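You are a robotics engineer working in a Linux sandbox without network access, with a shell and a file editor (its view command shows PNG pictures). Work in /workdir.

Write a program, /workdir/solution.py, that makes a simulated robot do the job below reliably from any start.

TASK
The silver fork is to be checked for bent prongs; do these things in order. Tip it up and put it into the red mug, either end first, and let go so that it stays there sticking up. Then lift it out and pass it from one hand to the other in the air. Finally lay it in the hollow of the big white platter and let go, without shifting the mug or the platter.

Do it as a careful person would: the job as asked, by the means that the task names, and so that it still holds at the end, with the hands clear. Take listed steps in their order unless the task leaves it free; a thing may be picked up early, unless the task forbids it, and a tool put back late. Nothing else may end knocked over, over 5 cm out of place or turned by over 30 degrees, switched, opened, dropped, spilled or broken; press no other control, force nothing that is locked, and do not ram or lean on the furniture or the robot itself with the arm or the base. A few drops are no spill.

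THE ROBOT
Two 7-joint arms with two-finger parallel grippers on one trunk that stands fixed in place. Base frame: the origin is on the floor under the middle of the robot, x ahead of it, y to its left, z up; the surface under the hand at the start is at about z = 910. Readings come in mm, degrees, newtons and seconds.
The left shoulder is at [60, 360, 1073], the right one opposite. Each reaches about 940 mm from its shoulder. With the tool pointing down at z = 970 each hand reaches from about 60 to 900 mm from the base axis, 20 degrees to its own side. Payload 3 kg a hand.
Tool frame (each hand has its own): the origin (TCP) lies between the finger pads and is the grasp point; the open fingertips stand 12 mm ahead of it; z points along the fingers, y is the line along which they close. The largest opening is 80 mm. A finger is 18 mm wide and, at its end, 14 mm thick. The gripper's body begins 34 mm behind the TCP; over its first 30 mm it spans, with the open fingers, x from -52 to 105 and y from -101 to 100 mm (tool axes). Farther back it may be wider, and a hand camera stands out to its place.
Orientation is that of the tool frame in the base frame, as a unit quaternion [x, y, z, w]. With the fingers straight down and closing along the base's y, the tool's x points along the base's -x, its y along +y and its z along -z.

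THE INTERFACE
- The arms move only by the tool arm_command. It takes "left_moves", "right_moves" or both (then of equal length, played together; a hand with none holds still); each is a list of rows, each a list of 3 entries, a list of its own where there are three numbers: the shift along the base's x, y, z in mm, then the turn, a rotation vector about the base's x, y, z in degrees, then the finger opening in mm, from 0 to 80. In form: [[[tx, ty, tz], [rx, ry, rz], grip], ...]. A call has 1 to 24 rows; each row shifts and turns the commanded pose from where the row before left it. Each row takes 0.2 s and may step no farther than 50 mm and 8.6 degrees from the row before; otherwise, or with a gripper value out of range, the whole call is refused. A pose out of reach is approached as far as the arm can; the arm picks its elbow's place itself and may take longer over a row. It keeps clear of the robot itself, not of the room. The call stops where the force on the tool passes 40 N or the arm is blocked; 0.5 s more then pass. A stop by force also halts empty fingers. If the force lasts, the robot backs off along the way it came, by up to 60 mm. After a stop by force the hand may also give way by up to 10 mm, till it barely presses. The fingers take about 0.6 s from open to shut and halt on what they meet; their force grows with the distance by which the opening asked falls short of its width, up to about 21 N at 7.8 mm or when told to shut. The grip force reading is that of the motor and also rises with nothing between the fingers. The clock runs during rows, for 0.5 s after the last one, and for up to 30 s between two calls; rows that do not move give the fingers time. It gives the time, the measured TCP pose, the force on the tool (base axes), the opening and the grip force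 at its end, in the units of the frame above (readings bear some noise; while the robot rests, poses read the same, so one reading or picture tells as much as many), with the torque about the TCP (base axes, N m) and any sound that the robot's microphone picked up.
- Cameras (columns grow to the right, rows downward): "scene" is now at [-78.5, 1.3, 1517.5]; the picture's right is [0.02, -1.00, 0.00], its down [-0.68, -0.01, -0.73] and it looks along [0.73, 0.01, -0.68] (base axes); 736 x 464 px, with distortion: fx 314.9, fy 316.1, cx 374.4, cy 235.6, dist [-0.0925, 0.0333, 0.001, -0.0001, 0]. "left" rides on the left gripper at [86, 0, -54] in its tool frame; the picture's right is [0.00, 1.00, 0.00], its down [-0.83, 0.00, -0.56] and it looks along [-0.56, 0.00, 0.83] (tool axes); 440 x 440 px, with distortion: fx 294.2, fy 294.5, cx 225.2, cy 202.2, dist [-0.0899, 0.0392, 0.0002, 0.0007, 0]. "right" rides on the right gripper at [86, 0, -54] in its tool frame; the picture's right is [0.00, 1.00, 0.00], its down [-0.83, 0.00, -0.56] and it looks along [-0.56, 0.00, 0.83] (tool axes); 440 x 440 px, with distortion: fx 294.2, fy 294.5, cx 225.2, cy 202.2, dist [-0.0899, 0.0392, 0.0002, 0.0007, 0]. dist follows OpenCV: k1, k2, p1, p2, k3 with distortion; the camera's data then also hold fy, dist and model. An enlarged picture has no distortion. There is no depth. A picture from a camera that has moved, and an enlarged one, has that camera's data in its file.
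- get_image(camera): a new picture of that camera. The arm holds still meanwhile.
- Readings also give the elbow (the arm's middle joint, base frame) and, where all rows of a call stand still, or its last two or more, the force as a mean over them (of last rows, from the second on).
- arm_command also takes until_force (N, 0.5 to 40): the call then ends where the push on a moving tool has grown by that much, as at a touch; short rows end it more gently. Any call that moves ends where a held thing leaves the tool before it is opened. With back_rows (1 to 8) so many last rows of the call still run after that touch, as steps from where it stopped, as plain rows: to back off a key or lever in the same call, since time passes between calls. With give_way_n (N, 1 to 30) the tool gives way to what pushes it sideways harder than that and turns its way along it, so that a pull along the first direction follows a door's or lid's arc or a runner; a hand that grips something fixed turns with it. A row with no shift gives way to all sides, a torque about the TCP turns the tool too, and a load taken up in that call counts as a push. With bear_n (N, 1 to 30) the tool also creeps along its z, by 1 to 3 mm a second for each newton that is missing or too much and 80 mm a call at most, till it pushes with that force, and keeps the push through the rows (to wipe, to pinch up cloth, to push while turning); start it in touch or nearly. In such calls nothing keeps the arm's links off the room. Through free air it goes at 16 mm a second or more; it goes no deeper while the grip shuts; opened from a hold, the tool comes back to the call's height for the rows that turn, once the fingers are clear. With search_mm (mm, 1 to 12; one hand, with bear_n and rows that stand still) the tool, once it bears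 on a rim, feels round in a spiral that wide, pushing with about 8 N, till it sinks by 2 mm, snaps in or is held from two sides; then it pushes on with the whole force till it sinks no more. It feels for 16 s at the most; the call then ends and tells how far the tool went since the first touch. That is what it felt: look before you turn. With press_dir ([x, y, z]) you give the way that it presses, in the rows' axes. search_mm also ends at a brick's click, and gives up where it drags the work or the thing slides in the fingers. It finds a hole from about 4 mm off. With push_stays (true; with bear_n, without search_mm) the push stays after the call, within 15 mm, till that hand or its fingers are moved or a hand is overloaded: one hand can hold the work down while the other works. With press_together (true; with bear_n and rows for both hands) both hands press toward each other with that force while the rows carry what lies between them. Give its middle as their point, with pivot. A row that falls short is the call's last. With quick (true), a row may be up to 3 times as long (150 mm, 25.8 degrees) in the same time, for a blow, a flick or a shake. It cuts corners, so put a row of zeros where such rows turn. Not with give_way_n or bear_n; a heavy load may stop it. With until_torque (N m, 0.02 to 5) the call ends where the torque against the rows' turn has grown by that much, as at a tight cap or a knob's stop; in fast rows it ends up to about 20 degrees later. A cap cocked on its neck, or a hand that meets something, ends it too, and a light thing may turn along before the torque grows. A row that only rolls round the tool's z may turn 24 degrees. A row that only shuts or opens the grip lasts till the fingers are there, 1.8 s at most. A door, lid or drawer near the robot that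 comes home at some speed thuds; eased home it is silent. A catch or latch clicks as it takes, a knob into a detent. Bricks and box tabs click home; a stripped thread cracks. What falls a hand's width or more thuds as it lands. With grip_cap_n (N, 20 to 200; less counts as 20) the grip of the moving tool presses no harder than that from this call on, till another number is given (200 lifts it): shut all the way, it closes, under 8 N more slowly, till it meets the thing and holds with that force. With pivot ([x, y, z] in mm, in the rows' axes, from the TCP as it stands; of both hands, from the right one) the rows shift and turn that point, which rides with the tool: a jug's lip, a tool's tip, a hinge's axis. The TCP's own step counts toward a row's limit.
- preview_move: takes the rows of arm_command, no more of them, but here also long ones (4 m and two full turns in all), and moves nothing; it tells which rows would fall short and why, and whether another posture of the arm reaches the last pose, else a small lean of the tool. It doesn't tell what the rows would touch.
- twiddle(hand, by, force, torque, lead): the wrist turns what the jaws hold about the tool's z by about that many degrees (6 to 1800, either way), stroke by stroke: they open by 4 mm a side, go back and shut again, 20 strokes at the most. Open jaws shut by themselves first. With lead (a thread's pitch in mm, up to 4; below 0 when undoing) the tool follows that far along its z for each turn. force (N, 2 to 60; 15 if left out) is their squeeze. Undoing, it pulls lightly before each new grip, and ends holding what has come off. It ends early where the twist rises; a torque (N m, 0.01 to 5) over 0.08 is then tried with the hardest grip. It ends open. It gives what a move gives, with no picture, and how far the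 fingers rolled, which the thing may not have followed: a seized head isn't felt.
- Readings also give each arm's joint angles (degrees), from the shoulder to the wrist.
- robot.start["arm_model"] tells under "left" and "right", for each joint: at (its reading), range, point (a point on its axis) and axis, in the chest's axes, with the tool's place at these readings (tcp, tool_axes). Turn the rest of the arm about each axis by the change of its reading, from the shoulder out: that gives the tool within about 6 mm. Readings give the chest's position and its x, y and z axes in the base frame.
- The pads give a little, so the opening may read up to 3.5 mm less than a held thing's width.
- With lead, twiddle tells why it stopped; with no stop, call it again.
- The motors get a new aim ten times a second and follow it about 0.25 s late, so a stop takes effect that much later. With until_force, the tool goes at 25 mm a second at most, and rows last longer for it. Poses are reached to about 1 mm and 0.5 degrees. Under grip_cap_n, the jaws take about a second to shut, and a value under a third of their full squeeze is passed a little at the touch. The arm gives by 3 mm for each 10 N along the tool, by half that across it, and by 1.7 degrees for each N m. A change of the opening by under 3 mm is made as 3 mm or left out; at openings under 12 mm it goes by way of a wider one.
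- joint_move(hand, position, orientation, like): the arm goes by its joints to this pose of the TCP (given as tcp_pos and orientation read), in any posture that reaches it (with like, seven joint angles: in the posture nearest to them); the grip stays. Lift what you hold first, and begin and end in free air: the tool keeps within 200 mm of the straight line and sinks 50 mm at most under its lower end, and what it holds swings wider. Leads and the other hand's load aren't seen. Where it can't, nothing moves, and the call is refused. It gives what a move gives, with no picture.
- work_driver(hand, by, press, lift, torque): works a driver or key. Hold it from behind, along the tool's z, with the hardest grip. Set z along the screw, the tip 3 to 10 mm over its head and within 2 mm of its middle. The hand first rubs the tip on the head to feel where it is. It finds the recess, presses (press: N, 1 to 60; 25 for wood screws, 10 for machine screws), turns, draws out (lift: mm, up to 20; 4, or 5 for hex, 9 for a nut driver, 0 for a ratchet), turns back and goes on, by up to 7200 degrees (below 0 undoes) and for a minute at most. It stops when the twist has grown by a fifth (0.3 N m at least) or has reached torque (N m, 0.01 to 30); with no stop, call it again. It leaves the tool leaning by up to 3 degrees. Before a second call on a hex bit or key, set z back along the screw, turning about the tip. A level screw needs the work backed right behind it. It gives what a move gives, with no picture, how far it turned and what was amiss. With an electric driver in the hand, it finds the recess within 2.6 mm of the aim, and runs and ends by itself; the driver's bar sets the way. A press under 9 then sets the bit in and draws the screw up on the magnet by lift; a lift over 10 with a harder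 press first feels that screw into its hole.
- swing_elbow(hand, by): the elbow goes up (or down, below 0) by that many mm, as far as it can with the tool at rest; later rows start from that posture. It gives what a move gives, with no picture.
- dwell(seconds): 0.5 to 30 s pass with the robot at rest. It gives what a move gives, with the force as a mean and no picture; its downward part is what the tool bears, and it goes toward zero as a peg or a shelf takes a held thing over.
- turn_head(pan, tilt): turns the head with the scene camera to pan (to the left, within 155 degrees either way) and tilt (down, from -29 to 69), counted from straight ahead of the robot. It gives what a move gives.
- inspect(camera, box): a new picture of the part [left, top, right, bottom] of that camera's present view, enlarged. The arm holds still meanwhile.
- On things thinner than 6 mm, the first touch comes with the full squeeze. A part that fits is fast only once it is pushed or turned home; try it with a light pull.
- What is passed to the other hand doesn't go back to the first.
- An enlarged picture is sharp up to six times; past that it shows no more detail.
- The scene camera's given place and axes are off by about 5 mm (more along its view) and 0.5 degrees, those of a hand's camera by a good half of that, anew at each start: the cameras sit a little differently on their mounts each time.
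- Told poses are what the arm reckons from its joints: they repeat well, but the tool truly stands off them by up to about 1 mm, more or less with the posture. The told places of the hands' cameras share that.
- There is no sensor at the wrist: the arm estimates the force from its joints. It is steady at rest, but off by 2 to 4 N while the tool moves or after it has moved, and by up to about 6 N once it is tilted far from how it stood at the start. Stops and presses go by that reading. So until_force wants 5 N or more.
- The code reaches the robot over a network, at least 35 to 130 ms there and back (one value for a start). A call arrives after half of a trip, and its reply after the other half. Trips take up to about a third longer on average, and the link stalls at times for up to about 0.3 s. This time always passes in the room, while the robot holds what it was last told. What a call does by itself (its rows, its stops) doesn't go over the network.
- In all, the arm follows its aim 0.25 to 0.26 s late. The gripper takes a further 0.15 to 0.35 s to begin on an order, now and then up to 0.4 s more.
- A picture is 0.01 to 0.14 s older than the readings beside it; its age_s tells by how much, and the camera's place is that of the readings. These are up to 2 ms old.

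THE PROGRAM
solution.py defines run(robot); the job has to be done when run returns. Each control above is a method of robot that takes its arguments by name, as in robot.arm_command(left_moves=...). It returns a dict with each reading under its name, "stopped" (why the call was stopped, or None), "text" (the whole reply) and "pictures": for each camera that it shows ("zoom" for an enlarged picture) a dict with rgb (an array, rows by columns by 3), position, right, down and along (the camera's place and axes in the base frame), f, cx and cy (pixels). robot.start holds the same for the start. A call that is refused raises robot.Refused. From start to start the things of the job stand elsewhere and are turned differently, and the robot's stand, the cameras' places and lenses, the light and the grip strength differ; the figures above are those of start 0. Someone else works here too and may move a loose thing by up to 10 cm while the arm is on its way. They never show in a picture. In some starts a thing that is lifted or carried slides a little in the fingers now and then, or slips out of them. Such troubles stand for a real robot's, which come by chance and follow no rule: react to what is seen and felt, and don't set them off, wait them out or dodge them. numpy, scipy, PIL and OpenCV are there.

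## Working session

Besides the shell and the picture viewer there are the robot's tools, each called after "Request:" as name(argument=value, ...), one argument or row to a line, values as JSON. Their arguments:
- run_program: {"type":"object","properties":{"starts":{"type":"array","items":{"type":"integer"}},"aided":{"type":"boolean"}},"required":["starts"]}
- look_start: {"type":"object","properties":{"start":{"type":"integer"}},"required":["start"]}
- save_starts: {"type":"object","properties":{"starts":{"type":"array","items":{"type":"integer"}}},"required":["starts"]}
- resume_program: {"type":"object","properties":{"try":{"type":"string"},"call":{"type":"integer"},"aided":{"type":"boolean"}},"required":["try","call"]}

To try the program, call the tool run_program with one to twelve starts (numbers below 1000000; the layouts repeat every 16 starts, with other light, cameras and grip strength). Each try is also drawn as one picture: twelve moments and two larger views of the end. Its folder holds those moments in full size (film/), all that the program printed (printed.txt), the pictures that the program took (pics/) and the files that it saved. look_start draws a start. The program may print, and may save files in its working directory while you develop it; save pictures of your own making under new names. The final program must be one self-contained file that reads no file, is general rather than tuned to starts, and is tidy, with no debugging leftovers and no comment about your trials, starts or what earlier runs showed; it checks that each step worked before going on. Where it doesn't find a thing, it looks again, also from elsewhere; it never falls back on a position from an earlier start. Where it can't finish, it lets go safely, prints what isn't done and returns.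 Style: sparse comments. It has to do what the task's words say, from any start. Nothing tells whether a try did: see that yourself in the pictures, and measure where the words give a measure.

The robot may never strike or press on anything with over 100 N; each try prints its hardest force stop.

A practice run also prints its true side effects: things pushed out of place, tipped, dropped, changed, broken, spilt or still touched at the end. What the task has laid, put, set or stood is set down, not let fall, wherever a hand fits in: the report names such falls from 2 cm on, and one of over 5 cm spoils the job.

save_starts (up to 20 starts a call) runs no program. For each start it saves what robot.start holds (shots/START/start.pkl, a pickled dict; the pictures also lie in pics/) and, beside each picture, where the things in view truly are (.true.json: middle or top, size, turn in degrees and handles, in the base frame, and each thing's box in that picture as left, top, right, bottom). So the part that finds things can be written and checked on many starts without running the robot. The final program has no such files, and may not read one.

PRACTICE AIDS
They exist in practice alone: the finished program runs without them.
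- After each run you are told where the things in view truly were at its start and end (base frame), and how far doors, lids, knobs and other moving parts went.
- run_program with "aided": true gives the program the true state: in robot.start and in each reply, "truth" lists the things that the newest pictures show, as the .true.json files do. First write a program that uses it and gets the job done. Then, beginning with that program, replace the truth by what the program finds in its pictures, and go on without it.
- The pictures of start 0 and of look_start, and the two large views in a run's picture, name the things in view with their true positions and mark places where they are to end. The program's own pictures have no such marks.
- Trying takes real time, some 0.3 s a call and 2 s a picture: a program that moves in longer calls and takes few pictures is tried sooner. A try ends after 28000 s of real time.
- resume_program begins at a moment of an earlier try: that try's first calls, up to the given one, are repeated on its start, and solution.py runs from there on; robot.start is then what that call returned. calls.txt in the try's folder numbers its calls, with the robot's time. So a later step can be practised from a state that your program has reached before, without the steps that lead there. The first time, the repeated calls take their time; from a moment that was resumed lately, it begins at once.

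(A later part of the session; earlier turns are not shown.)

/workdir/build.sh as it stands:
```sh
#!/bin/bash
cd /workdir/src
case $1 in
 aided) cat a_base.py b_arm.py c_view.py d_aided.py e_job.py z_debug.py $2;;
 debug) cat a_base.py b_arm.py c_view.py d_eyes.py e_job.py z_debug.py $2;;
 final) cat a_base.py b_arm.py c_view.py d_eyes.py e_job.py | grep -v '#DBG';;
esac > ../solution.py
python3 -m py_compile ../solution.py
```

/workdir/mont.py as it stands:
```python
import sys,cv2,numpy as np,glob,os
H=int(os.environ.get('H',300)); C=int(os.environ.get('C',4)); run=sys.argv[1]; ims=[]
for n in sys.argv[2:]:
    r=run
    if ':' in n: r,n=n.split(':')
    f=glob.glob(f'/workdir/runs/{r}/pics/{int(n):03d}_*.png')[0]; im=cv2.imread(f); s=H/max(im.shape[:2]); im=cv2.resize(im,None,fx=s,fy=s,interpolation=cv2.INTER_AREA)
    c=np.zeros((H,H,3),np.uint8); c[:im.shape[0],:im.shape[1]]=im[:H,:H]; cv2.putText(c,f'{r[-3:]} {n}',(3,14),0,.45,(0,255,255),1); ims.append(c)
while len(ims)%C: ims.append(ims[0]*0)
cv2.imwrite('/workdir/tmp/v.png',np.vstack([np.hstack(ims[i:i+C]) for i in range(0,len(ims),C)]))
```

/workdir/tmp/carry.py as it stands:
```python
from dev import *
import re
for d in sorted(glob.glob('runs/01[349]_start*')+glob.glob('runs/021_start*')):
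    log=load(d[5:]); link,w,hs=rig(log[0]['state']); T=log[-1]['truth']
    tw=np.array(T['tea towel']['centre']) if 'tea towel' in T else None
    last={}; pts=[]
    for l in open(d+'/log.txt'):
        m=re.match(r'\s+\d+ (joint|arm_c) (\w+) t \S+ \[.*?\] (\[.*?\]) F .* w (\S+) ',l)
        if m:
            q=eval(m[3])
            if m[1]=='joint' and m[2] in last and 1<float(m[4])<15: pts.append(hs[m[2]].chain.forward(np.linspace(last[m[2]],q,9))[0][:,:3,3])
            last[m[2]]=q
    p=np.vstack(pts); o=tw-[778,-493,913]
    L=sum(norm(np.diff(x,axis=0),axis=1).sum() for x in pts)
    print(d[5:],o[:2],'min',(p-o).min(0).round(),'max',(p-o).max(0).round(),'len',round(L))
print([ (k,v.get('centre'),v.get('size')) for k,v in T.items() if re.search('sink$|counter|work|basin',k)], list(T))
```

```bash
cd /workdir && sed -i 's/^    p=np.vstack(pts)/    if not pts or tw is None: continue\n    p=np.vstack(pts)/' tmp/carry.py && ./py tmp/carry.py; cat tmp/s2.py | head -30
```

```text
013_start11 [50. 50.] min [ 585. -264.  997.] max [ 751.  118. 1259.] len 1060
013_start12 [50. 50.] min [ 594. -321. 1031.] max [ 729. -254. 1308.] len 450
013_start4 [100. 100.] min [ 551. -345. 1002.] max [ 799.  127. 1260.] len 1014
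013_start7 [ 50. 100.] min [ 593. -329. 1002.] max [ 737.   86. 1274.] len 1011
013_start9 [ 0. 50.] min [ 540. -197. 1010.] max [ 737.  140. 1238.] len 945
014_start1 [100. 100.] min [ 530. -337. 1003.] max [ 780.   39. 1233.] len 933
014_start10 [50. 50.] min [ 523. -191.  998.] max [ 756.   51. 1266.] len 795
014_start11 [50. 50.] min [ 434. -382. 1023.] max [ 703. -205. 1329.] len 3054
014_start12 [50. 50.] min [ 545. -383.  992.] max [ 834.  176. 1299.] len 1532
014_start13 [100.  50.] min [ 533. -283. 1012.] max [ 686.   74. 1261.] len 1132
014_start14 [ 50. 100.] min [ 593. -335. 1006.] max [ 797.   20. 1276.] len 1128
014_start15 [ 50. 100.] min [ 554. -424. 1004.] max [ 812.   49. 1227.] len 904
014_start2 [50. 50.] min [ 499. -377. 1007.] max [ 780.  135. 1235.] len 1392
019_start17 [100. 100.] min [ 533. -303.  918.] max [ 802.   41. 1237.] len 1144
019_start28 [50. 50.] min [ 592. -345. 1001.] max [ 849.   51. 1308.] len 1148
021_start17 [100. 100.] min [ 530. -308. 1003.] max [ 802.   34. 1235.] len 922
021_start28 [50. 50.] min [ 549. -344. 1001.] max [ 849.   51. 1247.] len 1039
021_start33 [100. 100.] min [ 531. -308. 1001.] max [ 803.   41. 1231.] len 948
021_start36 [100. 100.] min [ 576. -354. 1012.] max [ 823.  132. 1266.] len 1167
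021_start44 [50. 50.] min [ 544. -336. 1006.] max [ 847.   52. 1257.] len 1048
021_start46 [ 50. 100.] min [ 588. -350. 1012.] max [ 798.   29. 1260.] len 1131
[] ['fork', 'mug', 'serving platter', 'tea towel', 'top sink unit drawer', 'dish soap', 'second sink unit drawer', 'sponge']
from dev import *
O=L('tmp/overviews.pkl')
def setup(o):
    link,w,hs=rig(o['start']); cams=Cameras(link,w,list(hs.values())); cams.errors,cams.certainty=o['errors'],o['cert']
    w.mug,w.platter=o['mug'],o['platter']; vs=[]
    for e in o['es']:
        link.readings.update(e['state']); vs.append(cams.among_arms(View(e['pic'],Cameras.NAMES.index(e['cam']))))
    return w,cams,vs
if __name__=='__main__':
  for o in O[-3:]:
    w,c,vs=setup(o); f=c.fit(FORK_WIRES,o['fork'],Eyes.LYING,vs); P=f.pose[None]; [c.placed(v) for v in vs]
    print(o['run'],o['n'],round(f.score,2),f.pose[:3,3].round(),[ (round(v.score(v.soft_edges(2.5,COUNTER_MIDDLE),FORK_SKETCH,P)[0],2),round(v.score(v.soft_edges(7.5,COUNTER_MIDDLE),BEYOND_FORK,P)[0],2)) for v in vs],[v.size for v in vs])
  ims=[]
  for o in O:
    if o['n']==1 and len(o['es'])==4:
        w,c,vs=setup(o); rgb=np.max([v.sample(blurred(v.rgb,5),v.project(COUNTER_GRID)) for v in vs[2:]],0)+1
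        b=rgb.min(1); bright=b>0.45*np.percentile(b,65); g=rgb[:,1]/rgb[:,0]; g/=np.median(g[bright])
        im=np.stack([bright*120,(g-1).clip(0,.1)*2550,(g>1.03)*255],-1).reshape(-1,len(COUNTER_YS),3)[::-1,::-1]; ims.append(im.astype(np.uint8))
  grid(ims,'tmp/v.png',5,205)
```

```bash
cd /workdir && ./build.sh final && ./py tmp/lint.py && grep -nE 'DBG|truth|open\(|pickle|note_|tag\(' solution.py; wc -l solution.py; cp solution.py tmp/solution_022.py; ls runs | tail -8
```

```text
once: []
Counter({100: 7})
1602 solution.py
019_start28
020_start17
021_start17
021_start28
021_start33
021_start36
021_start44
021_start46
```

Request:
run_program(
  starts=[48,49,50,51,52,53,54,55],
)

```text
start 48: the program ran to its end; ended at 178 s after 161 calls; force stops 0; side effects: none; picture: runs/022_start48/film.png
truly, at the start (base frame, mm): fork middle [866.0, -143.0, 921.0], turned -8.0 degrees; mug top [735.0, -7.0, 917.0], turned -61.0 degrees; serving platter middle [820.0, 186.0, 924.0], turned 0.0 degrees; mug middle [744.0, -23.0, 957.0], turned -61.0 degrees; tea towel middle [828.0, -443.0, 913.0], its own corners [[661.0, -329.0, 911.0], [663.0, -334.0, 913.0], [670.0, -333.0, 914.0], [674.0, -333.0, 916.0]], 27% lying open; top sink unit drawer middle [774.0, -302.0, 786.0], slid to 0.0 (shut 0.0, open 475.0)
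truly, at the end (base frame, mm): fork middle [821.0, 185.0, 927.0], turned 179.0 degrees; mug top [735.0, -7.0, 917.0], turned -61.0 degrees; serving platter middle [820.0, 186.0, 924.0], turned 0.0 degrees
truly, parts that move: top sink unit drawer slides from 0 (shut) to 475 (open) mm: 0 at the start, 0 to 0 on the way, 0 at the end; second sink unit drawer slides from 0 (shut) to 475 (open) mm: 0 at the start, 0 to 0 on the way, 0 at the end; tap spout turns from 0 (shut) to 60 (open) degrees: 0 at the start, 0 to 0 on the way, 0 at the end; tap lever turns from 0 (shut) to 40 (open) degrees: 0 at the start, 0 to 0 on the way, 0 at the end
Trying again: the fork is out of sight.

start 49: the program ran to its end; ended at 150 s after 132 calls; force stops 0; side effects: none; picture: runs/022_start49/film.png
truly, at the start (base frame, mm): fork middle [622.0, -107.0, 921.0], turned 104.0 degrees; mug top [824.0, -162.0, 917.0], turned 112.0 degrees; serving platter middle [964.0, 137.0, 924.0], turned -170.0 degrees; mug middle [817.0, -145.0, 957.0], turned 112.0 degrees
truly, at the end (base frame, mm): fork middle [948.0, 133.0, 927.0], turned 10.0 degrees; mug top [824.0, -162.0, 917.0], turned 112.0 degrees; serving platter middle [964.0, 137.0, 924.0], turned -170.0 degrees; mug middle [817.0, -145.0, 957.0], turned 112.0 degrees
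truly, parts that move: top sink unit drawer slides from 0 (shut) to 475 (open) mm: 0 at the start, 0 to 0 on the way, 0 at the end; second sink unit drawer slides from 0 (shut) to 475 (open) mm: 0 at the start, 0 to 0 on the way, 0 at the end

start 50: the program ran to its end; ended at 164 s after 128 calls; force stops 0; side effects: none; picture: runs/022_start50/film.png
truly, at the start (base frame, mm): fork middle [552.0, 21.0, 921.0], turned 84.0 degrees; mug top [756.0, -249.0, 917.0], turned 53.0 degrees; serving platter middle [820.0, 177.0, 924.0], turned 0.0 degrees; mug middle [767.0, -235.0, 957.0], turned 53.0 degrees
truly, at the end (base frame, mm): fork middle [819.0, 177.0, 927.0], turned -1.0 degrees; mug top [756.0, -249.0, 917.0], turned 53.0 degrees; serving platter middle [820.0, 177.0, 924.0], turned 0.0 degrees; mug middle [767.0, -235.0, 957.0], turned 53.0 degrees
truly, parts that move: top sink unit drawer slides from 0 (shut) to 475 (open) mm: 0 at the start, 0 to 0 on the way, 0 at the end; second sink unit drawer slides from 0 (shut) to 475 (open) mm: 0 at the start, 0 to 0 on the way, 0 at the end; tap lever turns from 0 (shut) to 40 (open) degrees: 0 at the start, 0 to 0 on the way, 0 at the end

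start 51: the program ran to its end; ended at 163 s after 137 calls; force stops 0; side effects: none; picture: runs/022_start51/film.png
truly, at the start (base frame, mm): fork middle [712.0, -149.0, 921.0], turned -93.0 degrees; mug top [952.0, -97.0, 917.0], turned 104.0 degrees; serving platter middle [742.0, 151.0, 924.0], turned 176.0 degrees; tea towel middle [878.0, -393.0, 913.0], its own corners [[711.0, -279.0, 911.0], [713.0, -284.0, 913.0], [720.0, -283.0, 914.0], [724.0, -283.0, 916.0]], 27% lying open
truly, at the end (base frame, mm): fork middle [743.0, 152.0, 927.0], turned 177.0 degrees; mug top [952.0, -97.0, 917.0], turned 104.0 degrees; serving platter middle [742.0, 151.0, 924.0], turned 176.0 degrees
truly, parts that move: top sink unit drawer slides from 0 (shut) to 475 (open) mm: 0 at the start, 0 to 0 on the way, 0 at the end; second sink unit drawer slides from 0 (shut) to 475 (open) mm: 0 at the start, 0 to 0 on the way, 0 at the end

start 52: the program ran to its end; ended at 167 s after 135 calls; force stops 0; side effects: none; picture: runs/022_start52/film.png
truly, at the start (base frame, mm): fork middle [629.0, -174.0, 921.0], turned 123.0 degrees; mug top [888.0, -175.0, 917.0], turned -48.0 degrees; serving platter middle [948.0, 225.0, 924.0], turned -1.0 degrees; tea towel middle [878.0, -393.0, 913.0], its own corners [[711.0, -279.0, 911.0], [713.0, -284.0, 913.0], [720.0, -283.0, 914.0], [724.0, -283.0, 916.0]], 27% lying open; mug middle [900.0, -188.0, 957.0], turned -48.0 degrees
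truly, at the end (base frame, mm): fork middle [934.0, 225.0, 927.0], turned 180.0 degrees; mug top [888.0, -175.0, 917.0], turned -48.0 degrees; serving platter middle [948.0, 225.0, 924.0], turned -1.0 degrees
truly, parts that move: top sink unit drawer slides from 0 (shut) to 475 (open) mm: 0 at the start, 0 to 0 on the way, 0 at the end; second sink unit drawer slides from 0 (shut) to 475 (open) mm: 0 at the start, 0 to 0 on the way, 0 at the end; tap spout turns from 0 (shut) to 60 (open) degrees: 0 at the start, 0 to 0 on the way, 0 at the end; tap lever turns from 0 (shut) to 40 (open) degrees: 0 at the start, 0 to 0 on the way, 0 at the end

start 53: the program ran to its end; ended at 150 s after 129 calls; force stops 0; side effects: none; picture: runs/022_start53/film.png
truly, at the start (base frame, mm): fork middle [629.0, -304.0, 921.0], turned 152.0 degrees; mug top [896.0, -231.0, 917.0], turned -40.0 degrees; serving platter middle [710.0, 72.0, 924.0], turned 148.0 degrees; tea towel middle [778.0, -493.0, 913.0], its own corners [[611.0, -379.0, 911.0], [613.0, -384.0, 913.0], [620.0, -383.0, 914.0], [624.0, -383.0, 916.0]], 27% lying open
truly, at the end (base frame, mm): fork middle [711.0, 73.0, 927.0], turned 148.0 degrees; mug top [896.0, -231.0, 917.0], turned -40.0 degrees; serving platter middle [710.0, 72.0, 924.0], turned 148.0 degrees
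truly, parts that move: top sink unit drawer slides from 0 (shut) to 475 (open) mm: 0 at the start, 0 to 0 on the way, 0 at the end; second sink unit drawer slides from 0 (shut) to 475 (open) mm: 0 at the start, 0 to 0 on the way, 0 at the end; third sink unit drawer slides from 0 (shut) to 475 (open) mm: 0 at the start, 0 to 0 on the way, 0 at the end

start 54: the program ran to its end; ended at 171 s after 148 calls; force stops 0; side effects: none; picture: runs/022_start54/film.png
truly, at the start (base frame, mm): fork middle [503.0, -214.0, 921.0], turned 84.0 degrees; mug top [783.0, -213.0, 917.0], turned -86.0 degrees; serving platter middle [757.0, 45.0, 924.0], turned -100.0 degrees; mug middle [784.0, -231.0, 957.0], turned -86.0 degrees; tea towel middle [778.0, -493.0, 913.0], its own corners [[611.0, -379.0, 911.0], [613.0, -384.0, 913.0], [620.0, -383.0, 914.0], [624.0, -383.0, 916.0]], 27% lying open; dish soap middle [969.0, -300.0, 1022.0], turned 0.0 degrees; top sink unit drawer middle [724.0, -352.0, 786.0], slid to 0.0 (shut 0.0, open 475.0)
truly, at the end (base frame, mm): fork middle [757.0, 44.0, 927.0], turned 80.0 degrees; mug top [783.0, -213.0, 917.0], turned -86.0 degrees; serving platter middle [757.0, 45.0, 924.0], turned -100.0 degrees; mug middle [784.0, -231.0, 957.0], turned -86.0 degrees
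truly, parts that move: top sink unit drawer slides from 0 (shut) to 475 (open) mm: 0 at the start, 0 to 0 on the way, 0 at the end; second sink unit drawer slides from 0 (shut) to 475 (open) mm: 0 at the start, 0 to 0 on the way, 0 at the end

start 55: the program ran to its end; ended at 164 s after 133 calls; force stops 0; side effects: none; picture: runs/022_start55/film.png
truly, at the start (base frame, mm): fork middle [633.0, -89.0, 921.0], turned -165.0 degrees; mug top [814.0, -161.0, 917.0], turned -113.0 degrees; serving platter middle [710.0, 181.0, 924.0], turned 3.0 degrees; mug middle [807.0, -177.0, 957.0], turned -113.0 degrees
truly, at the end (base frame, mm): fork middle [711.0, 180.0, 927.0], turned -178.0 degrees; mug top [814.0, -161.0, 917.0], turned -113.0 degrees; serving platter middle [710.0, 181.0, 924.0], turned 3.0 degrees; mug middle [807.0, -177.0, 957.0], turned -113.0 degrees
truly, parts that move: top sink unit drawer slides from 0 (shut) to 475 (open) mm: 0 at the start, 0 to 0 on the way, 0 at the end; second sink unit drawer slides from 0 (shut) to 475 (open) mm: 0 at the start, 0 to 0 on the way, 0 at the end
```

```bash
cd /workdir && ./py proof.py 022_start{48,49,50,51,52,53,54,55}
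```

```text
022_start48 jjtgggiiiiiiiiiiiiiiajjiiiiaiiiaaaaaiijjjjiiiiiatgiiiiiiiijjjjtgiiiiiijjjiiiaiiiaaiaadiijjjjiiiiaiiiiaaaiiijjiiiajjiiiaiiiaaaaaiiijjjjjjiiiiiiaiiiiiaaaaajjiiiiii
022_start49 jjtgggiiiiiiiiiiiiiiajjiiiiaiiiiaaaaaiiijjjjiiiiaiiiiaaiaadiiijjjjiiiiaiiiiaaaiiijjjiiiajiiiaiiiaaaaaiiijjjjiiiiiaiiiiaaaaajjiiiiii
022_start50 jjtgggiiiiiiiiiiiiiiajjiiiiaiiiiaaaaaiiijjiiiiaiiiiaaiaadiiijjjjiiiiaiiiiaaaiiijiiiajiiiaiiiaaaaaiiijjjiiiiiiaiiiiiaaaaajjiiiiii
022_start51 jjjtgggiiiiiiiiiiiiiiajjiiiiaiiiiaaaaaiiijjjjiiiiaiiiiaaiaadiiijjiiiiaiiiiaaaiiijjjiiiajjiiiaiiiaaaaaiiijjjjjjjjiiiiiiaiiiiiaaaaajjiiiiii
022_start52 jjtgggiiiiiiiiiiiiiiajjiiiiaiiiiaaaaaiiijjjjiiiiaiiiiaaiaadiiijjjjiiiiaiiiiaaaiiijjjiiiajjiiiaiiiaaaaaiiijjjjjjjiiiiiaiiiiaaaaajjiiiiii
022_start53 jjjtgggiiiiiiiiiiiiiiajjiiiiaiiiiaaaaaiiijjjiiiiaiiiiaaiaadiiijjiiiiaiiiiaaaiiijjjiiiajiiiaiiiaaaaaiiijjjiiiiiiaiiiiiaaaaajiiiiii
022_start54 jjtgggiiiiiiiiiiiiiiajjiiiiaiiiiiiiiiiiiajiiiiaiiiiaaaaaiiijjjjiiiiaiiiiaaiaadiiijjiiiiaiiiiaaaiiijjjiiiajiiiaiiiaaaaaiiijjjiiiiiiaiiiiiaaaaajiiiiii
022_start55 jjtgggiiiiiiiiiiiiiiajiiiiaggiiiiiiaaaaaiiijjjiiiiaiiiiaaiaadiiijjjjiiiiaiiiiaaaiiijjjiiiajiiiaiiiaaaaaiiijjjiiiiiiaiiiiiaaaaajiiiiii
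```

View /workdir/tmp/v.png

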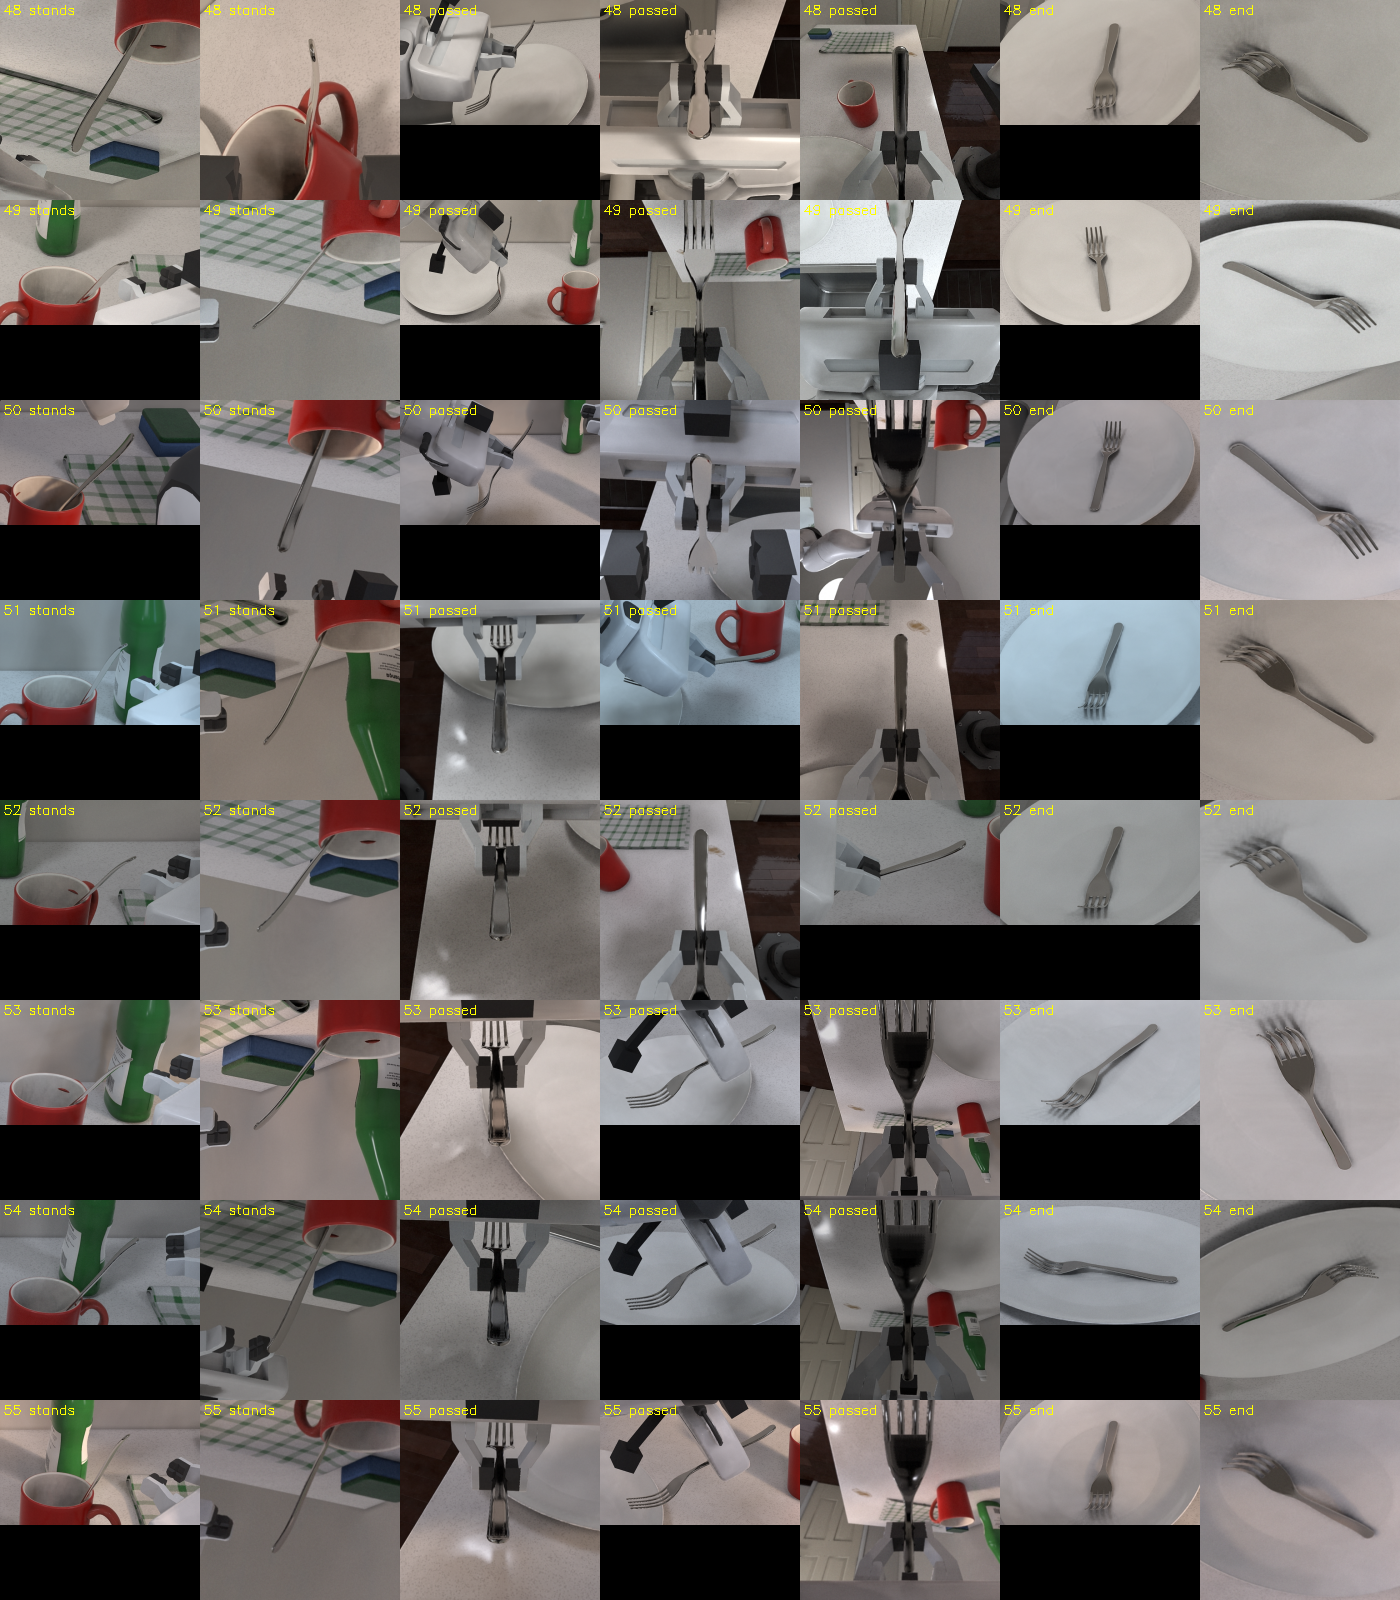

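```bash
cd /workdir && ls runs/022_start48/pics/*.png | xargs -n1 basename | sed -n '28,58p' | tr '\n' ' '; H=260 C=6 ./py mont.py 022_start48 $(ls runs/022_start48/pics/*.png | xargs -n1 basename | sed -n '28,57p' | cut -c1-3 | sed 's/^0*//')
```

```text
042_zoom.png 043_zoom.png 050_zoom.png 051_zoom.png 052_zoom.png 053_zoom.png 054_zoom.png 057_scene.png 058_zoom.png 059_zoom.png 060_zoom.png 061_zoom.png 062_zoom.png 063_zoom.png 064_zoom.png 065_zoom.png 072_scene.png 073_zoom.png 074_zoom.png 075_zoom.png 076_zoom.png 077_zoom.png 078_zoom.png 083_zoom.png 084_zoom.png 085_zoom.png 087_zoom.png 088_zoom.png 089_zoom.png 093_zoom.png 098_zoom.png 
```

View /workdir/tmp/v.png

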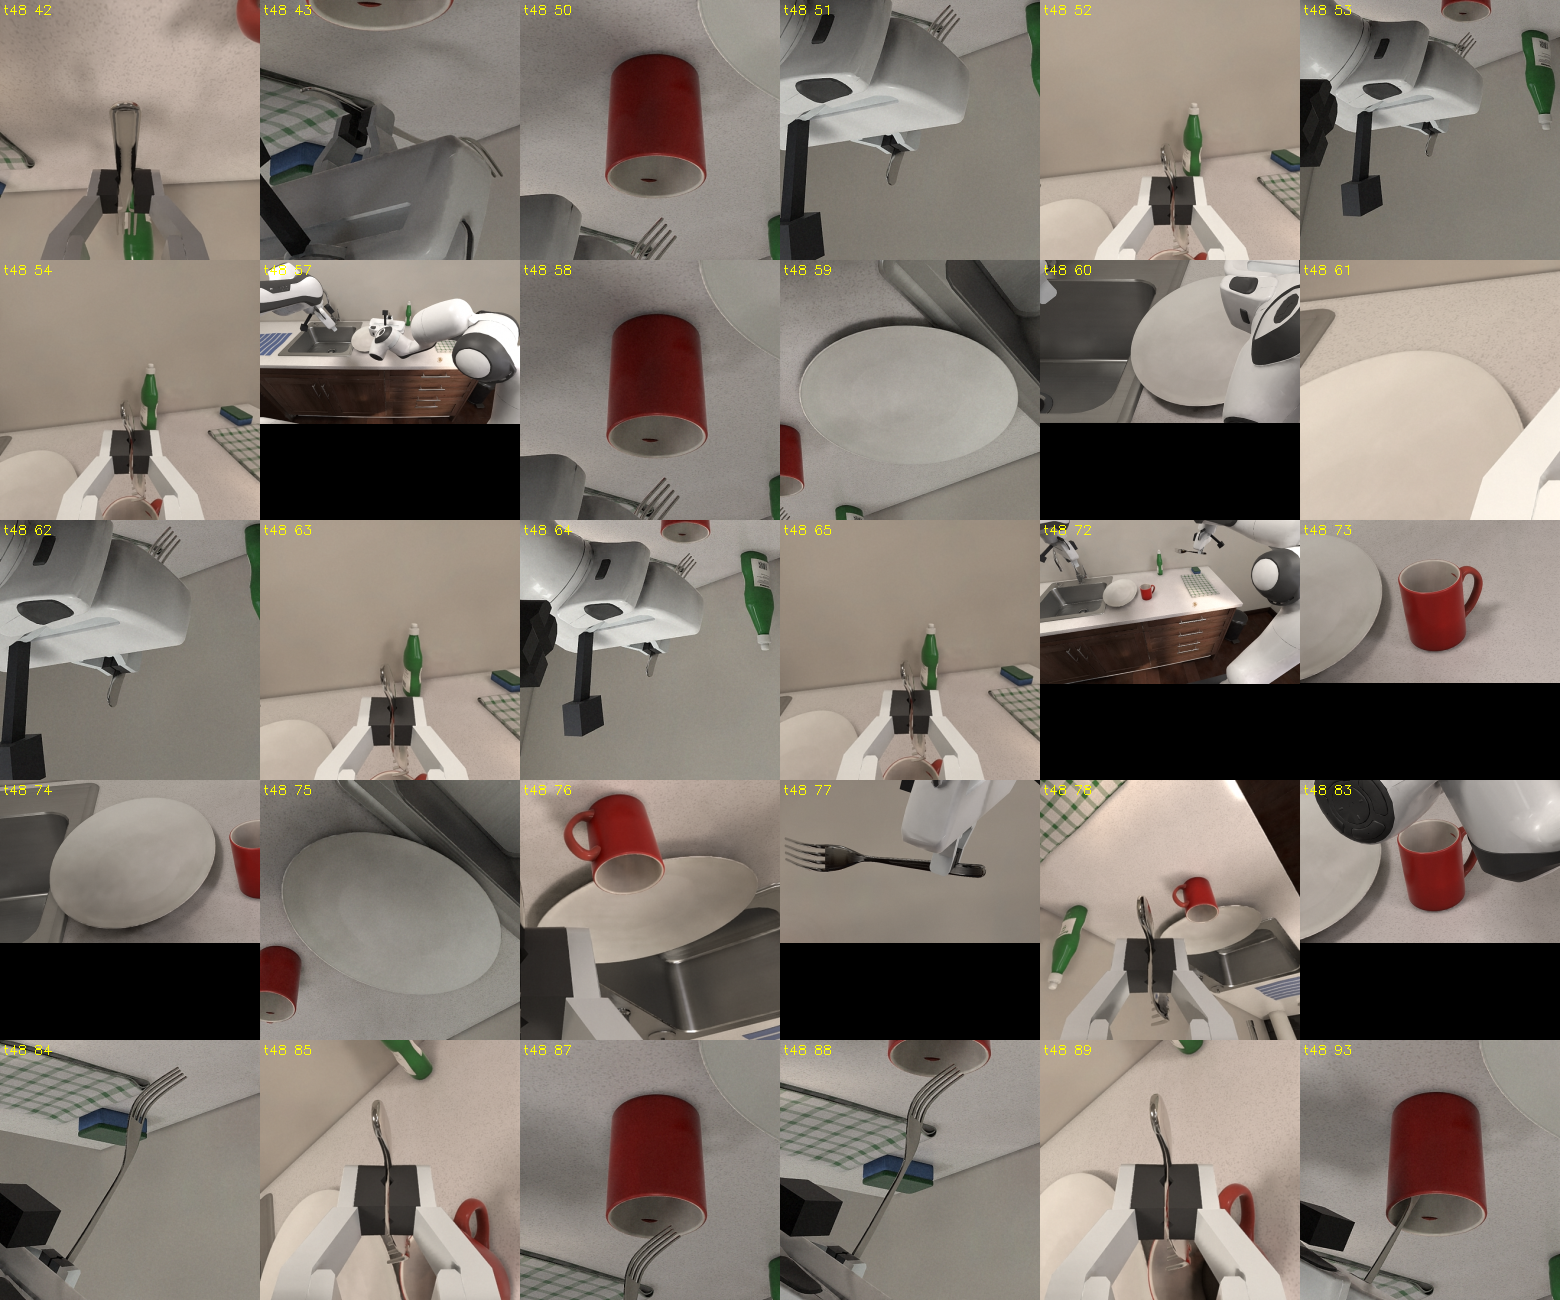

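Request:
run_program(
  starts=[56,57,58,59,60,61,62,63],
)

```text
start 56: the program ran to its end; ended at 165 s after 156 calls; force stops 0; side effects: none; picture: runs/023_start56/film.png
truly, at the start (base frame, mm): fork middle [813.0, -12.0, 921.0], turned -4.0 degrees; mug top [832.0, -159.0, 917.0], turned 88.0 degrees; serving platter middle [807.0, 157.0, 924.0], turned 0.0 degrees; mug middle [833.0, -141.0, 957.0], turned 88.0 degrees; tea towel middle [828.0, -393.0, 913.0], its own corners [[661.0, -279.0, 911.0], [663.0, -284.0, 913.0], [670.0, -283.0, 914.0], [674.0, -283.0, 916.0]], 27% lying open
truly, at the end (base frame, mm): fork middle [808.0, 158.0, 927.0], turned 180.0 degrees; mug top [832.0, -159.0, 917.0], turned 88.0 degrees; serving platter middle [807.0, 157.0, 924.0], turned 0.0 degrees
truly, parts that move: top sink unit drawer slides from 0 (shut) to 475 (open) mm: 0 at the start, 0 to 0 on the way, 0 at the end; second sink unit drawer slides from 0 (shut) to 475 (open) mm: 0 at the start, 0 to 0 on the way, 0 at the end

start 57: the program ran to its end; ended at 184 s after 170 calls; force stops 0; side effects: none; picture: runs/023_start57/film.png
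truly, at the start (base frame, mm): fork middle [545.0, -169.0, 921.0], turned -87.0 degrees; mug top [719.0, -68.0, 917.0], turned -145.0 degrees; serving platter middle [689.0, 173.0, 924.0], turned 176.0 degrees; tea towel middle [778.0, -443.0, 913.0], its own corners [[611.0, -329.0, 911.0], [613.0, -334.0, 913.0], [620.0, -333.0, 914.0], [624.0, -333.0, 916.0]], 27% lying open; mug middle [704.0, -78.0, 957.0], turned -145.0 degrees; dish soap middle [924.0, -250.0, 1022.0], turned 0.0 degrees; top sink unit drawer middle [724.0, -302.0, 786.0], slid to 0.0 (shut 0.0, open 475.0)
truly, at the end (base frame, mm): fork middle [690.0, 173.0, 927.0], turned 177.0 degrees; mug top [719.0, -68.0, 917.0], turned -145.0 degrees; serving platter middle [689.0, 173.0, 924.0], turned 176.0 degrees; mug middle [704.0, -78.0, 957.0], turned -145.0 degrees; tea towel middle [778.0, -443.0, 913.0], its own corners [[611.0, -329.0, 911.0], [613.0, -334.0, 913.0], [620.0, -333.0, 914.0], [624.0, -333.0, 916.0]], 27% lying open
truly, parts that move: top sink unit drawer slides from 0 (shut) to 475 (open) mm: 0 at the start, 0 to 0 on the way, 0 at the end; second sink unit drawer slides from 0 (shut) to 475 (open) mm: 0 at the start, 0 to 0 on the way, 0 at the end; tap spout turns from 0 (shut) to 60 (open) degrees: 0 at the start, 0 to 0 on the way, 0 at the end
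Trying again: the fork slipped out of the right hand.

start 58: the program ran to its end; ended at 161 s after 135 calls; force stops 0; side effects: none; picture: runs/023_start58/film.png
truly, at the start (base frame, mm): fork middle [580.0, -84.0, 921.0], turned -83.0 degrees; mug top [687.0, -178.0, 917.0], turned 20.0 degrees; serving platter middle [830.0, 123.0, 924.0], turned -77.0 degrees; mug middle [704.0, -172.0, 957.0], turned 20.0 degrees
truly, at the end (base frame, mm): fork middle [830.0, 123.0, 927.0], turned 102.0 degrees; mug top [687.0, -178.0, 917.0], turned 20.0 degrees; serving platter middle [830.0, 123.0, 924.0], turned -77.0 degrees; mug middle [704.0, -172.0, 957.0], turned 20.0 degrees
truly, parts that move: top sink unit drawer slides from 0 (shut) to 475 (open) mm: 0 at the start, 0 to 0 on the way, 0 at the end; second sink unit drawer slides from 0 (shut) to 475 (open) mm: 0 at the start, 0 to 0 on the way, 0 at the end

start 59: the program ran to its end; ended at 219 s after 194 calls; force stops 0; side effects: none; picture: runs/023_start59/film.png
truly, at the start (base frame, mm): fork middle [641.0, -171.0, 921.0], turned 81.0 degrees; mug top [738.0, -146.0, 917.0], turned 34.0 degrees; serving platter middle [809.0, 135.0, 924.0], turned 96.0 degrees; mug middle [753.0, -136.0, 957.0], turned 34.0 degrees
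truly, at the end (base frame, mm): fork middle [808.0, 136.0, 927.0], turned 95.0 degrees; mug top [738.0, -146.0, 917.0], turned 34.0 degrees; serving platter middle [809.0, 135.0, 924.0], turned 96.0 degrees; mug middle [753.0, -136.0, 957.0], turned 34.0 degrees
truly, parts that move: top sink unit drawer slides from 0 (shut) to 475 (open) mm: 0 at the start, 0 to 0 on the way, 0 at the end; second sink unit drawer slides from 0 (shut) to 475 (open) mm: 0 at the start, 0 to 0 on the way, 0 at the end

start 60: the program ran to its end; ended at 151 s after 129 calls; force stops 0; side effects: none; picture: runs/023_start60/film.png
truly, at the start (base frame, mm): fork middle [638.0, -255.0, 921.0], turned -9.0 degrees; mug top [838.0, -245.0, 917.0], turned -39.0 degrees; serving platter middle [959.0, 93.0, 924.0], turned 19.0 degrees; tea towel middle [828.0, -443.0, 913.0], its own corners [[661.0, -329.0, 911.0], [663.0, -334.0, 913.0], [670.0, -333.0, 914.0], [674.0, -333.0, 916.0]], 27% lying open; mug middle [852.0, -256.0, 957.0], turned -39.0 degrees; top sink unit drawer middle [774.0, -302.0, 786.0], slid to 0.0 (shut 0.0, open 475.0)
truly, at the end (base frame, mm): fork middle [944.0, 89.0, 929.0], turned -23.0 degrees; mug top [838.0, -245.0, 917.0], turned -39.0 degrees; serving platter middle [959.0, 93.0, 924.0], turned 19.0 degrees; mug middle [852.0, -256.0, 957.0], turned -39.0 degrees
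truly, parts that move: top sink unit drawer slides from 0 (shut) to 475 (open) mm: 0 at the start, 0 to 0 on the way, 0 at the end; second sink unit drawer slides from 0 (shut) to 475 (open) mm: 0 at the start, 0 to 0 on the way, 0 at the end; tap lever turns from 0 (shut) to 40 (open) degrees: 0 at the start, 0 to 0 on the way, 0 at the end; tap spout turns from 0 (shut) to 60 (open) degrees: 0 at the start, 0 to 0 on the way, 0 at the end

start 61: the program ran to its end; ended at 159 s after 135 calls; force stops 0; side effects: none; picture: runs/023_start61/film.png
truly, at the start (base frame, mm): fork middle [620.0, -185.0, 921.0], turned 103.0 degrees; mug top [753.0, -166.0, 917.0], turned 23.0 degrees; serving platter middle [782.0, 90.0, 924.0], turned 0.0 degrees; mug middle [769.0, -159.0, 957.0], turned 23.0 degrees
truly, at the end (base frame, mm): fork middle [783.0, 90.0, 927.0], turned 179.0 degrees; mug top [753.0, -166.0, 917.0], turned 23.0 degrees; serving platter middle [782.0, 90.0, 924.0], turned 0.0 degrees; mug middle [769.0, -159.0, 957.0], turned 23.0 degrees
truly, parts that move: top sink unit drawer slides from 0 (shut) to 475 (open) mm: 0 at the start, 0 to 0 on the way, 0 at the end; second sink unit drawer slides from 0 (shut) to 475 (open) mm: 0 at the start, 0 to 0 on the way, 0 at the end

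start 62: the program ran to its end; ended at 154 s after 136 calls; force stops 0; side effects: none; picture: runs/023_start62/film.png
truly, at the start (base frame, mm): fork middle [683.0, -96.0, 921.0], turned -93.0 degrees; mug top [896.0, -177.0, 917.0], turned 151.0 degrees; serving platter middle [848.0, 144.0, 924.0], turned -90.0 degrees; tea towel middle [828.0, -393.0, 913.0], its own corners [[661.0, -279.0, 911.0], [663.0, -284.0, 913.0], [670.0, -283.0, 914.0], [674.0, -283.0, 916.0]], 27% lying open
truly, at the end (base frame, mm): fork middle [846.0, 144.0, 927.0], turned 109.0 degrees; mug top [896.0, -177.0, 917.0], turned 151.0 degrees; serving platter middle [848.0, 144.0, 924.0], turned -90.0 degrees
truly, parts that move: top sink unit drawer slides from 0 (shut) to 475 (open) mm: 0 at the start, 0 to 0 on the way, 0 at the end; second sink unit drawer slides from 0 (shut) to 475 (open) mm: 0 at the start, 0 to 0 on the way, 0 at the end

start 63: the program ran to its end; ended at 148 s after 132 calls; force stops 0; side effects: none; picture: runs/023_start63/film.png
truly, at the start (base frame, mm): fork middle [581.0, -293.0, 921.0], turned 130.0 degrees; mug top [784.0, -166.0, 917.0], turned -40.0 degrees; serving platter middle [877.0, 167.0, 924.0], turned 93.0 degrees; mug middle [798.0, -177.0, 957.0], turned -40.0 degrees; tea towel middle [828.0, -393.0, 913.0], its own corners [[661.0, -279.0, 911.0], [663.0, -284.0, 913.0], [670.0, -283.0, 914.0], [674.0, -283.0, 916.0]], 27% lying open
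truly, at the end (base frame, mm): fork middle [878.0, 165.0, 927.0], turned 112.0 degrees; mug top [784.0, -166.0, 917.0], turned -40.0 degrees; serving platter middle [877.0, 167.0, 924.0], turned 93.0 degrees; mug middle [798.0, -177.0, 957.0], turned -40.0 degrees
truly, parts that move: top sink unit drawer slides from 0 (shut) to 475 (open) mm: 0 at the start, 0 to 0 on the way, 0 at the end; second sink unit drawer slides from 0 (shut) to 475 (open) mm: 0 at the start, 0 to 0 on the way, 0 at the end; tap lever turns from 0 (shut) to 40 (open) degrees: 0 at the start, 0 to 0 on the way, 0 at the end
```

```bash
cd /workdir && ./py proof.py 023_start{56,57,58,59,60,61,62,63}
```

```text
023_start56 jjtgggiiiiiiiiiiiiiiajiiiiaggiiiiiiiiiiajggiiiiiiaggiiiiaaaaaiijjjjiiiiaiiiiaaiaadiiijjjiiiiaiiiiaaaiiijjjiiiajjiiiaiiiaaaaaiiijjjjjjiiiiiaiiiiaaaaajjiiiiii
023_start57 jjtgggiiiiiiiiiiiiiiajiiiiaiiiiaaaaaajtgggiiiiiiiiiiiiiiiajiiiiaiiiiaaaaaiiijjiiiiaiiiiaaiaadiiijjjiiiiaiiiiaaaiiijjjjiiiajjiiiaiiiaaaaaiiijjjjjjjiiiiiiaiiiiiaaaaajiiiiii
023_start58 jjtgggiiiiiiiiiiiiiiajiiiiaggiiiiiaaaaaiiijjjiiiiaiiiiaaiaadiiijjjiiiiaiiiiaaaiiijjjjjiiiajjiiiaiiiaaaaaiiijjjiiiiiiaiiiiiaaaaajjiiiiii
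023_start59 jjtgggiiiiiiiiiiiiiiajjiiiiaiiiiiiiiiiiiajjjjiiiiaiiiiaaaaaiiijjjiiiaiiiaaaaajjggiiiiiaiggiiiiaaaaaiijjjiiiiaiiiiaaiaadiiijjjiiiiaiiiiaaaiiijjjjjiiiajjiiiaiiiaaaaaiiijjjiiiiiiaiiiiiaaaaajjiiiiii
023_start60 jjtgggiiiiiiiiiiiiiiajiiiiaiiiiaaaaaiijjjjjiiiiaiiiiaaiaadiiijjjjiiiiaiiiiaaaiiijjjiiiajiiiaiiiaaaaaiiijjjiiiiiaiiiiaaaaajjiiiiii
023_start61 jjtgggiiiiiiiiiiiiiiajjiiiiaiiiiaaaaaiiijjjjiiiiaiiiiaaiaadiiijjjiiiiaiiiiaaaiiijjjjiiiajjiiiaiiiaaaaaiiijjjjjjjiiiiiaiiiiaaaaajjiiiiii
023_start62 jjtgggiiiiiiiiiiiiiiajiiiiaiggiiiiiaaaaaiiijjjjiiiiaiiiiaaiaadiiijjjjiiiiaiiiiaaaiiijjjiiiajjiiiaiiiaaaaaiiijjjiiiiiiaiiiiiaaaaajjiiiiii
023_start63 jjtgggiiiiiiiiiiiiiiajjiiiiaiiiiaaaaaiiijjjiiiiaiiiiaaiaadiiijjjiiiiaiiiiaaaiiijjjiiiajjiiiaiiiaaaaaiiijjjiiiiiiaiiiiiaaaaajjjiiiiii
```

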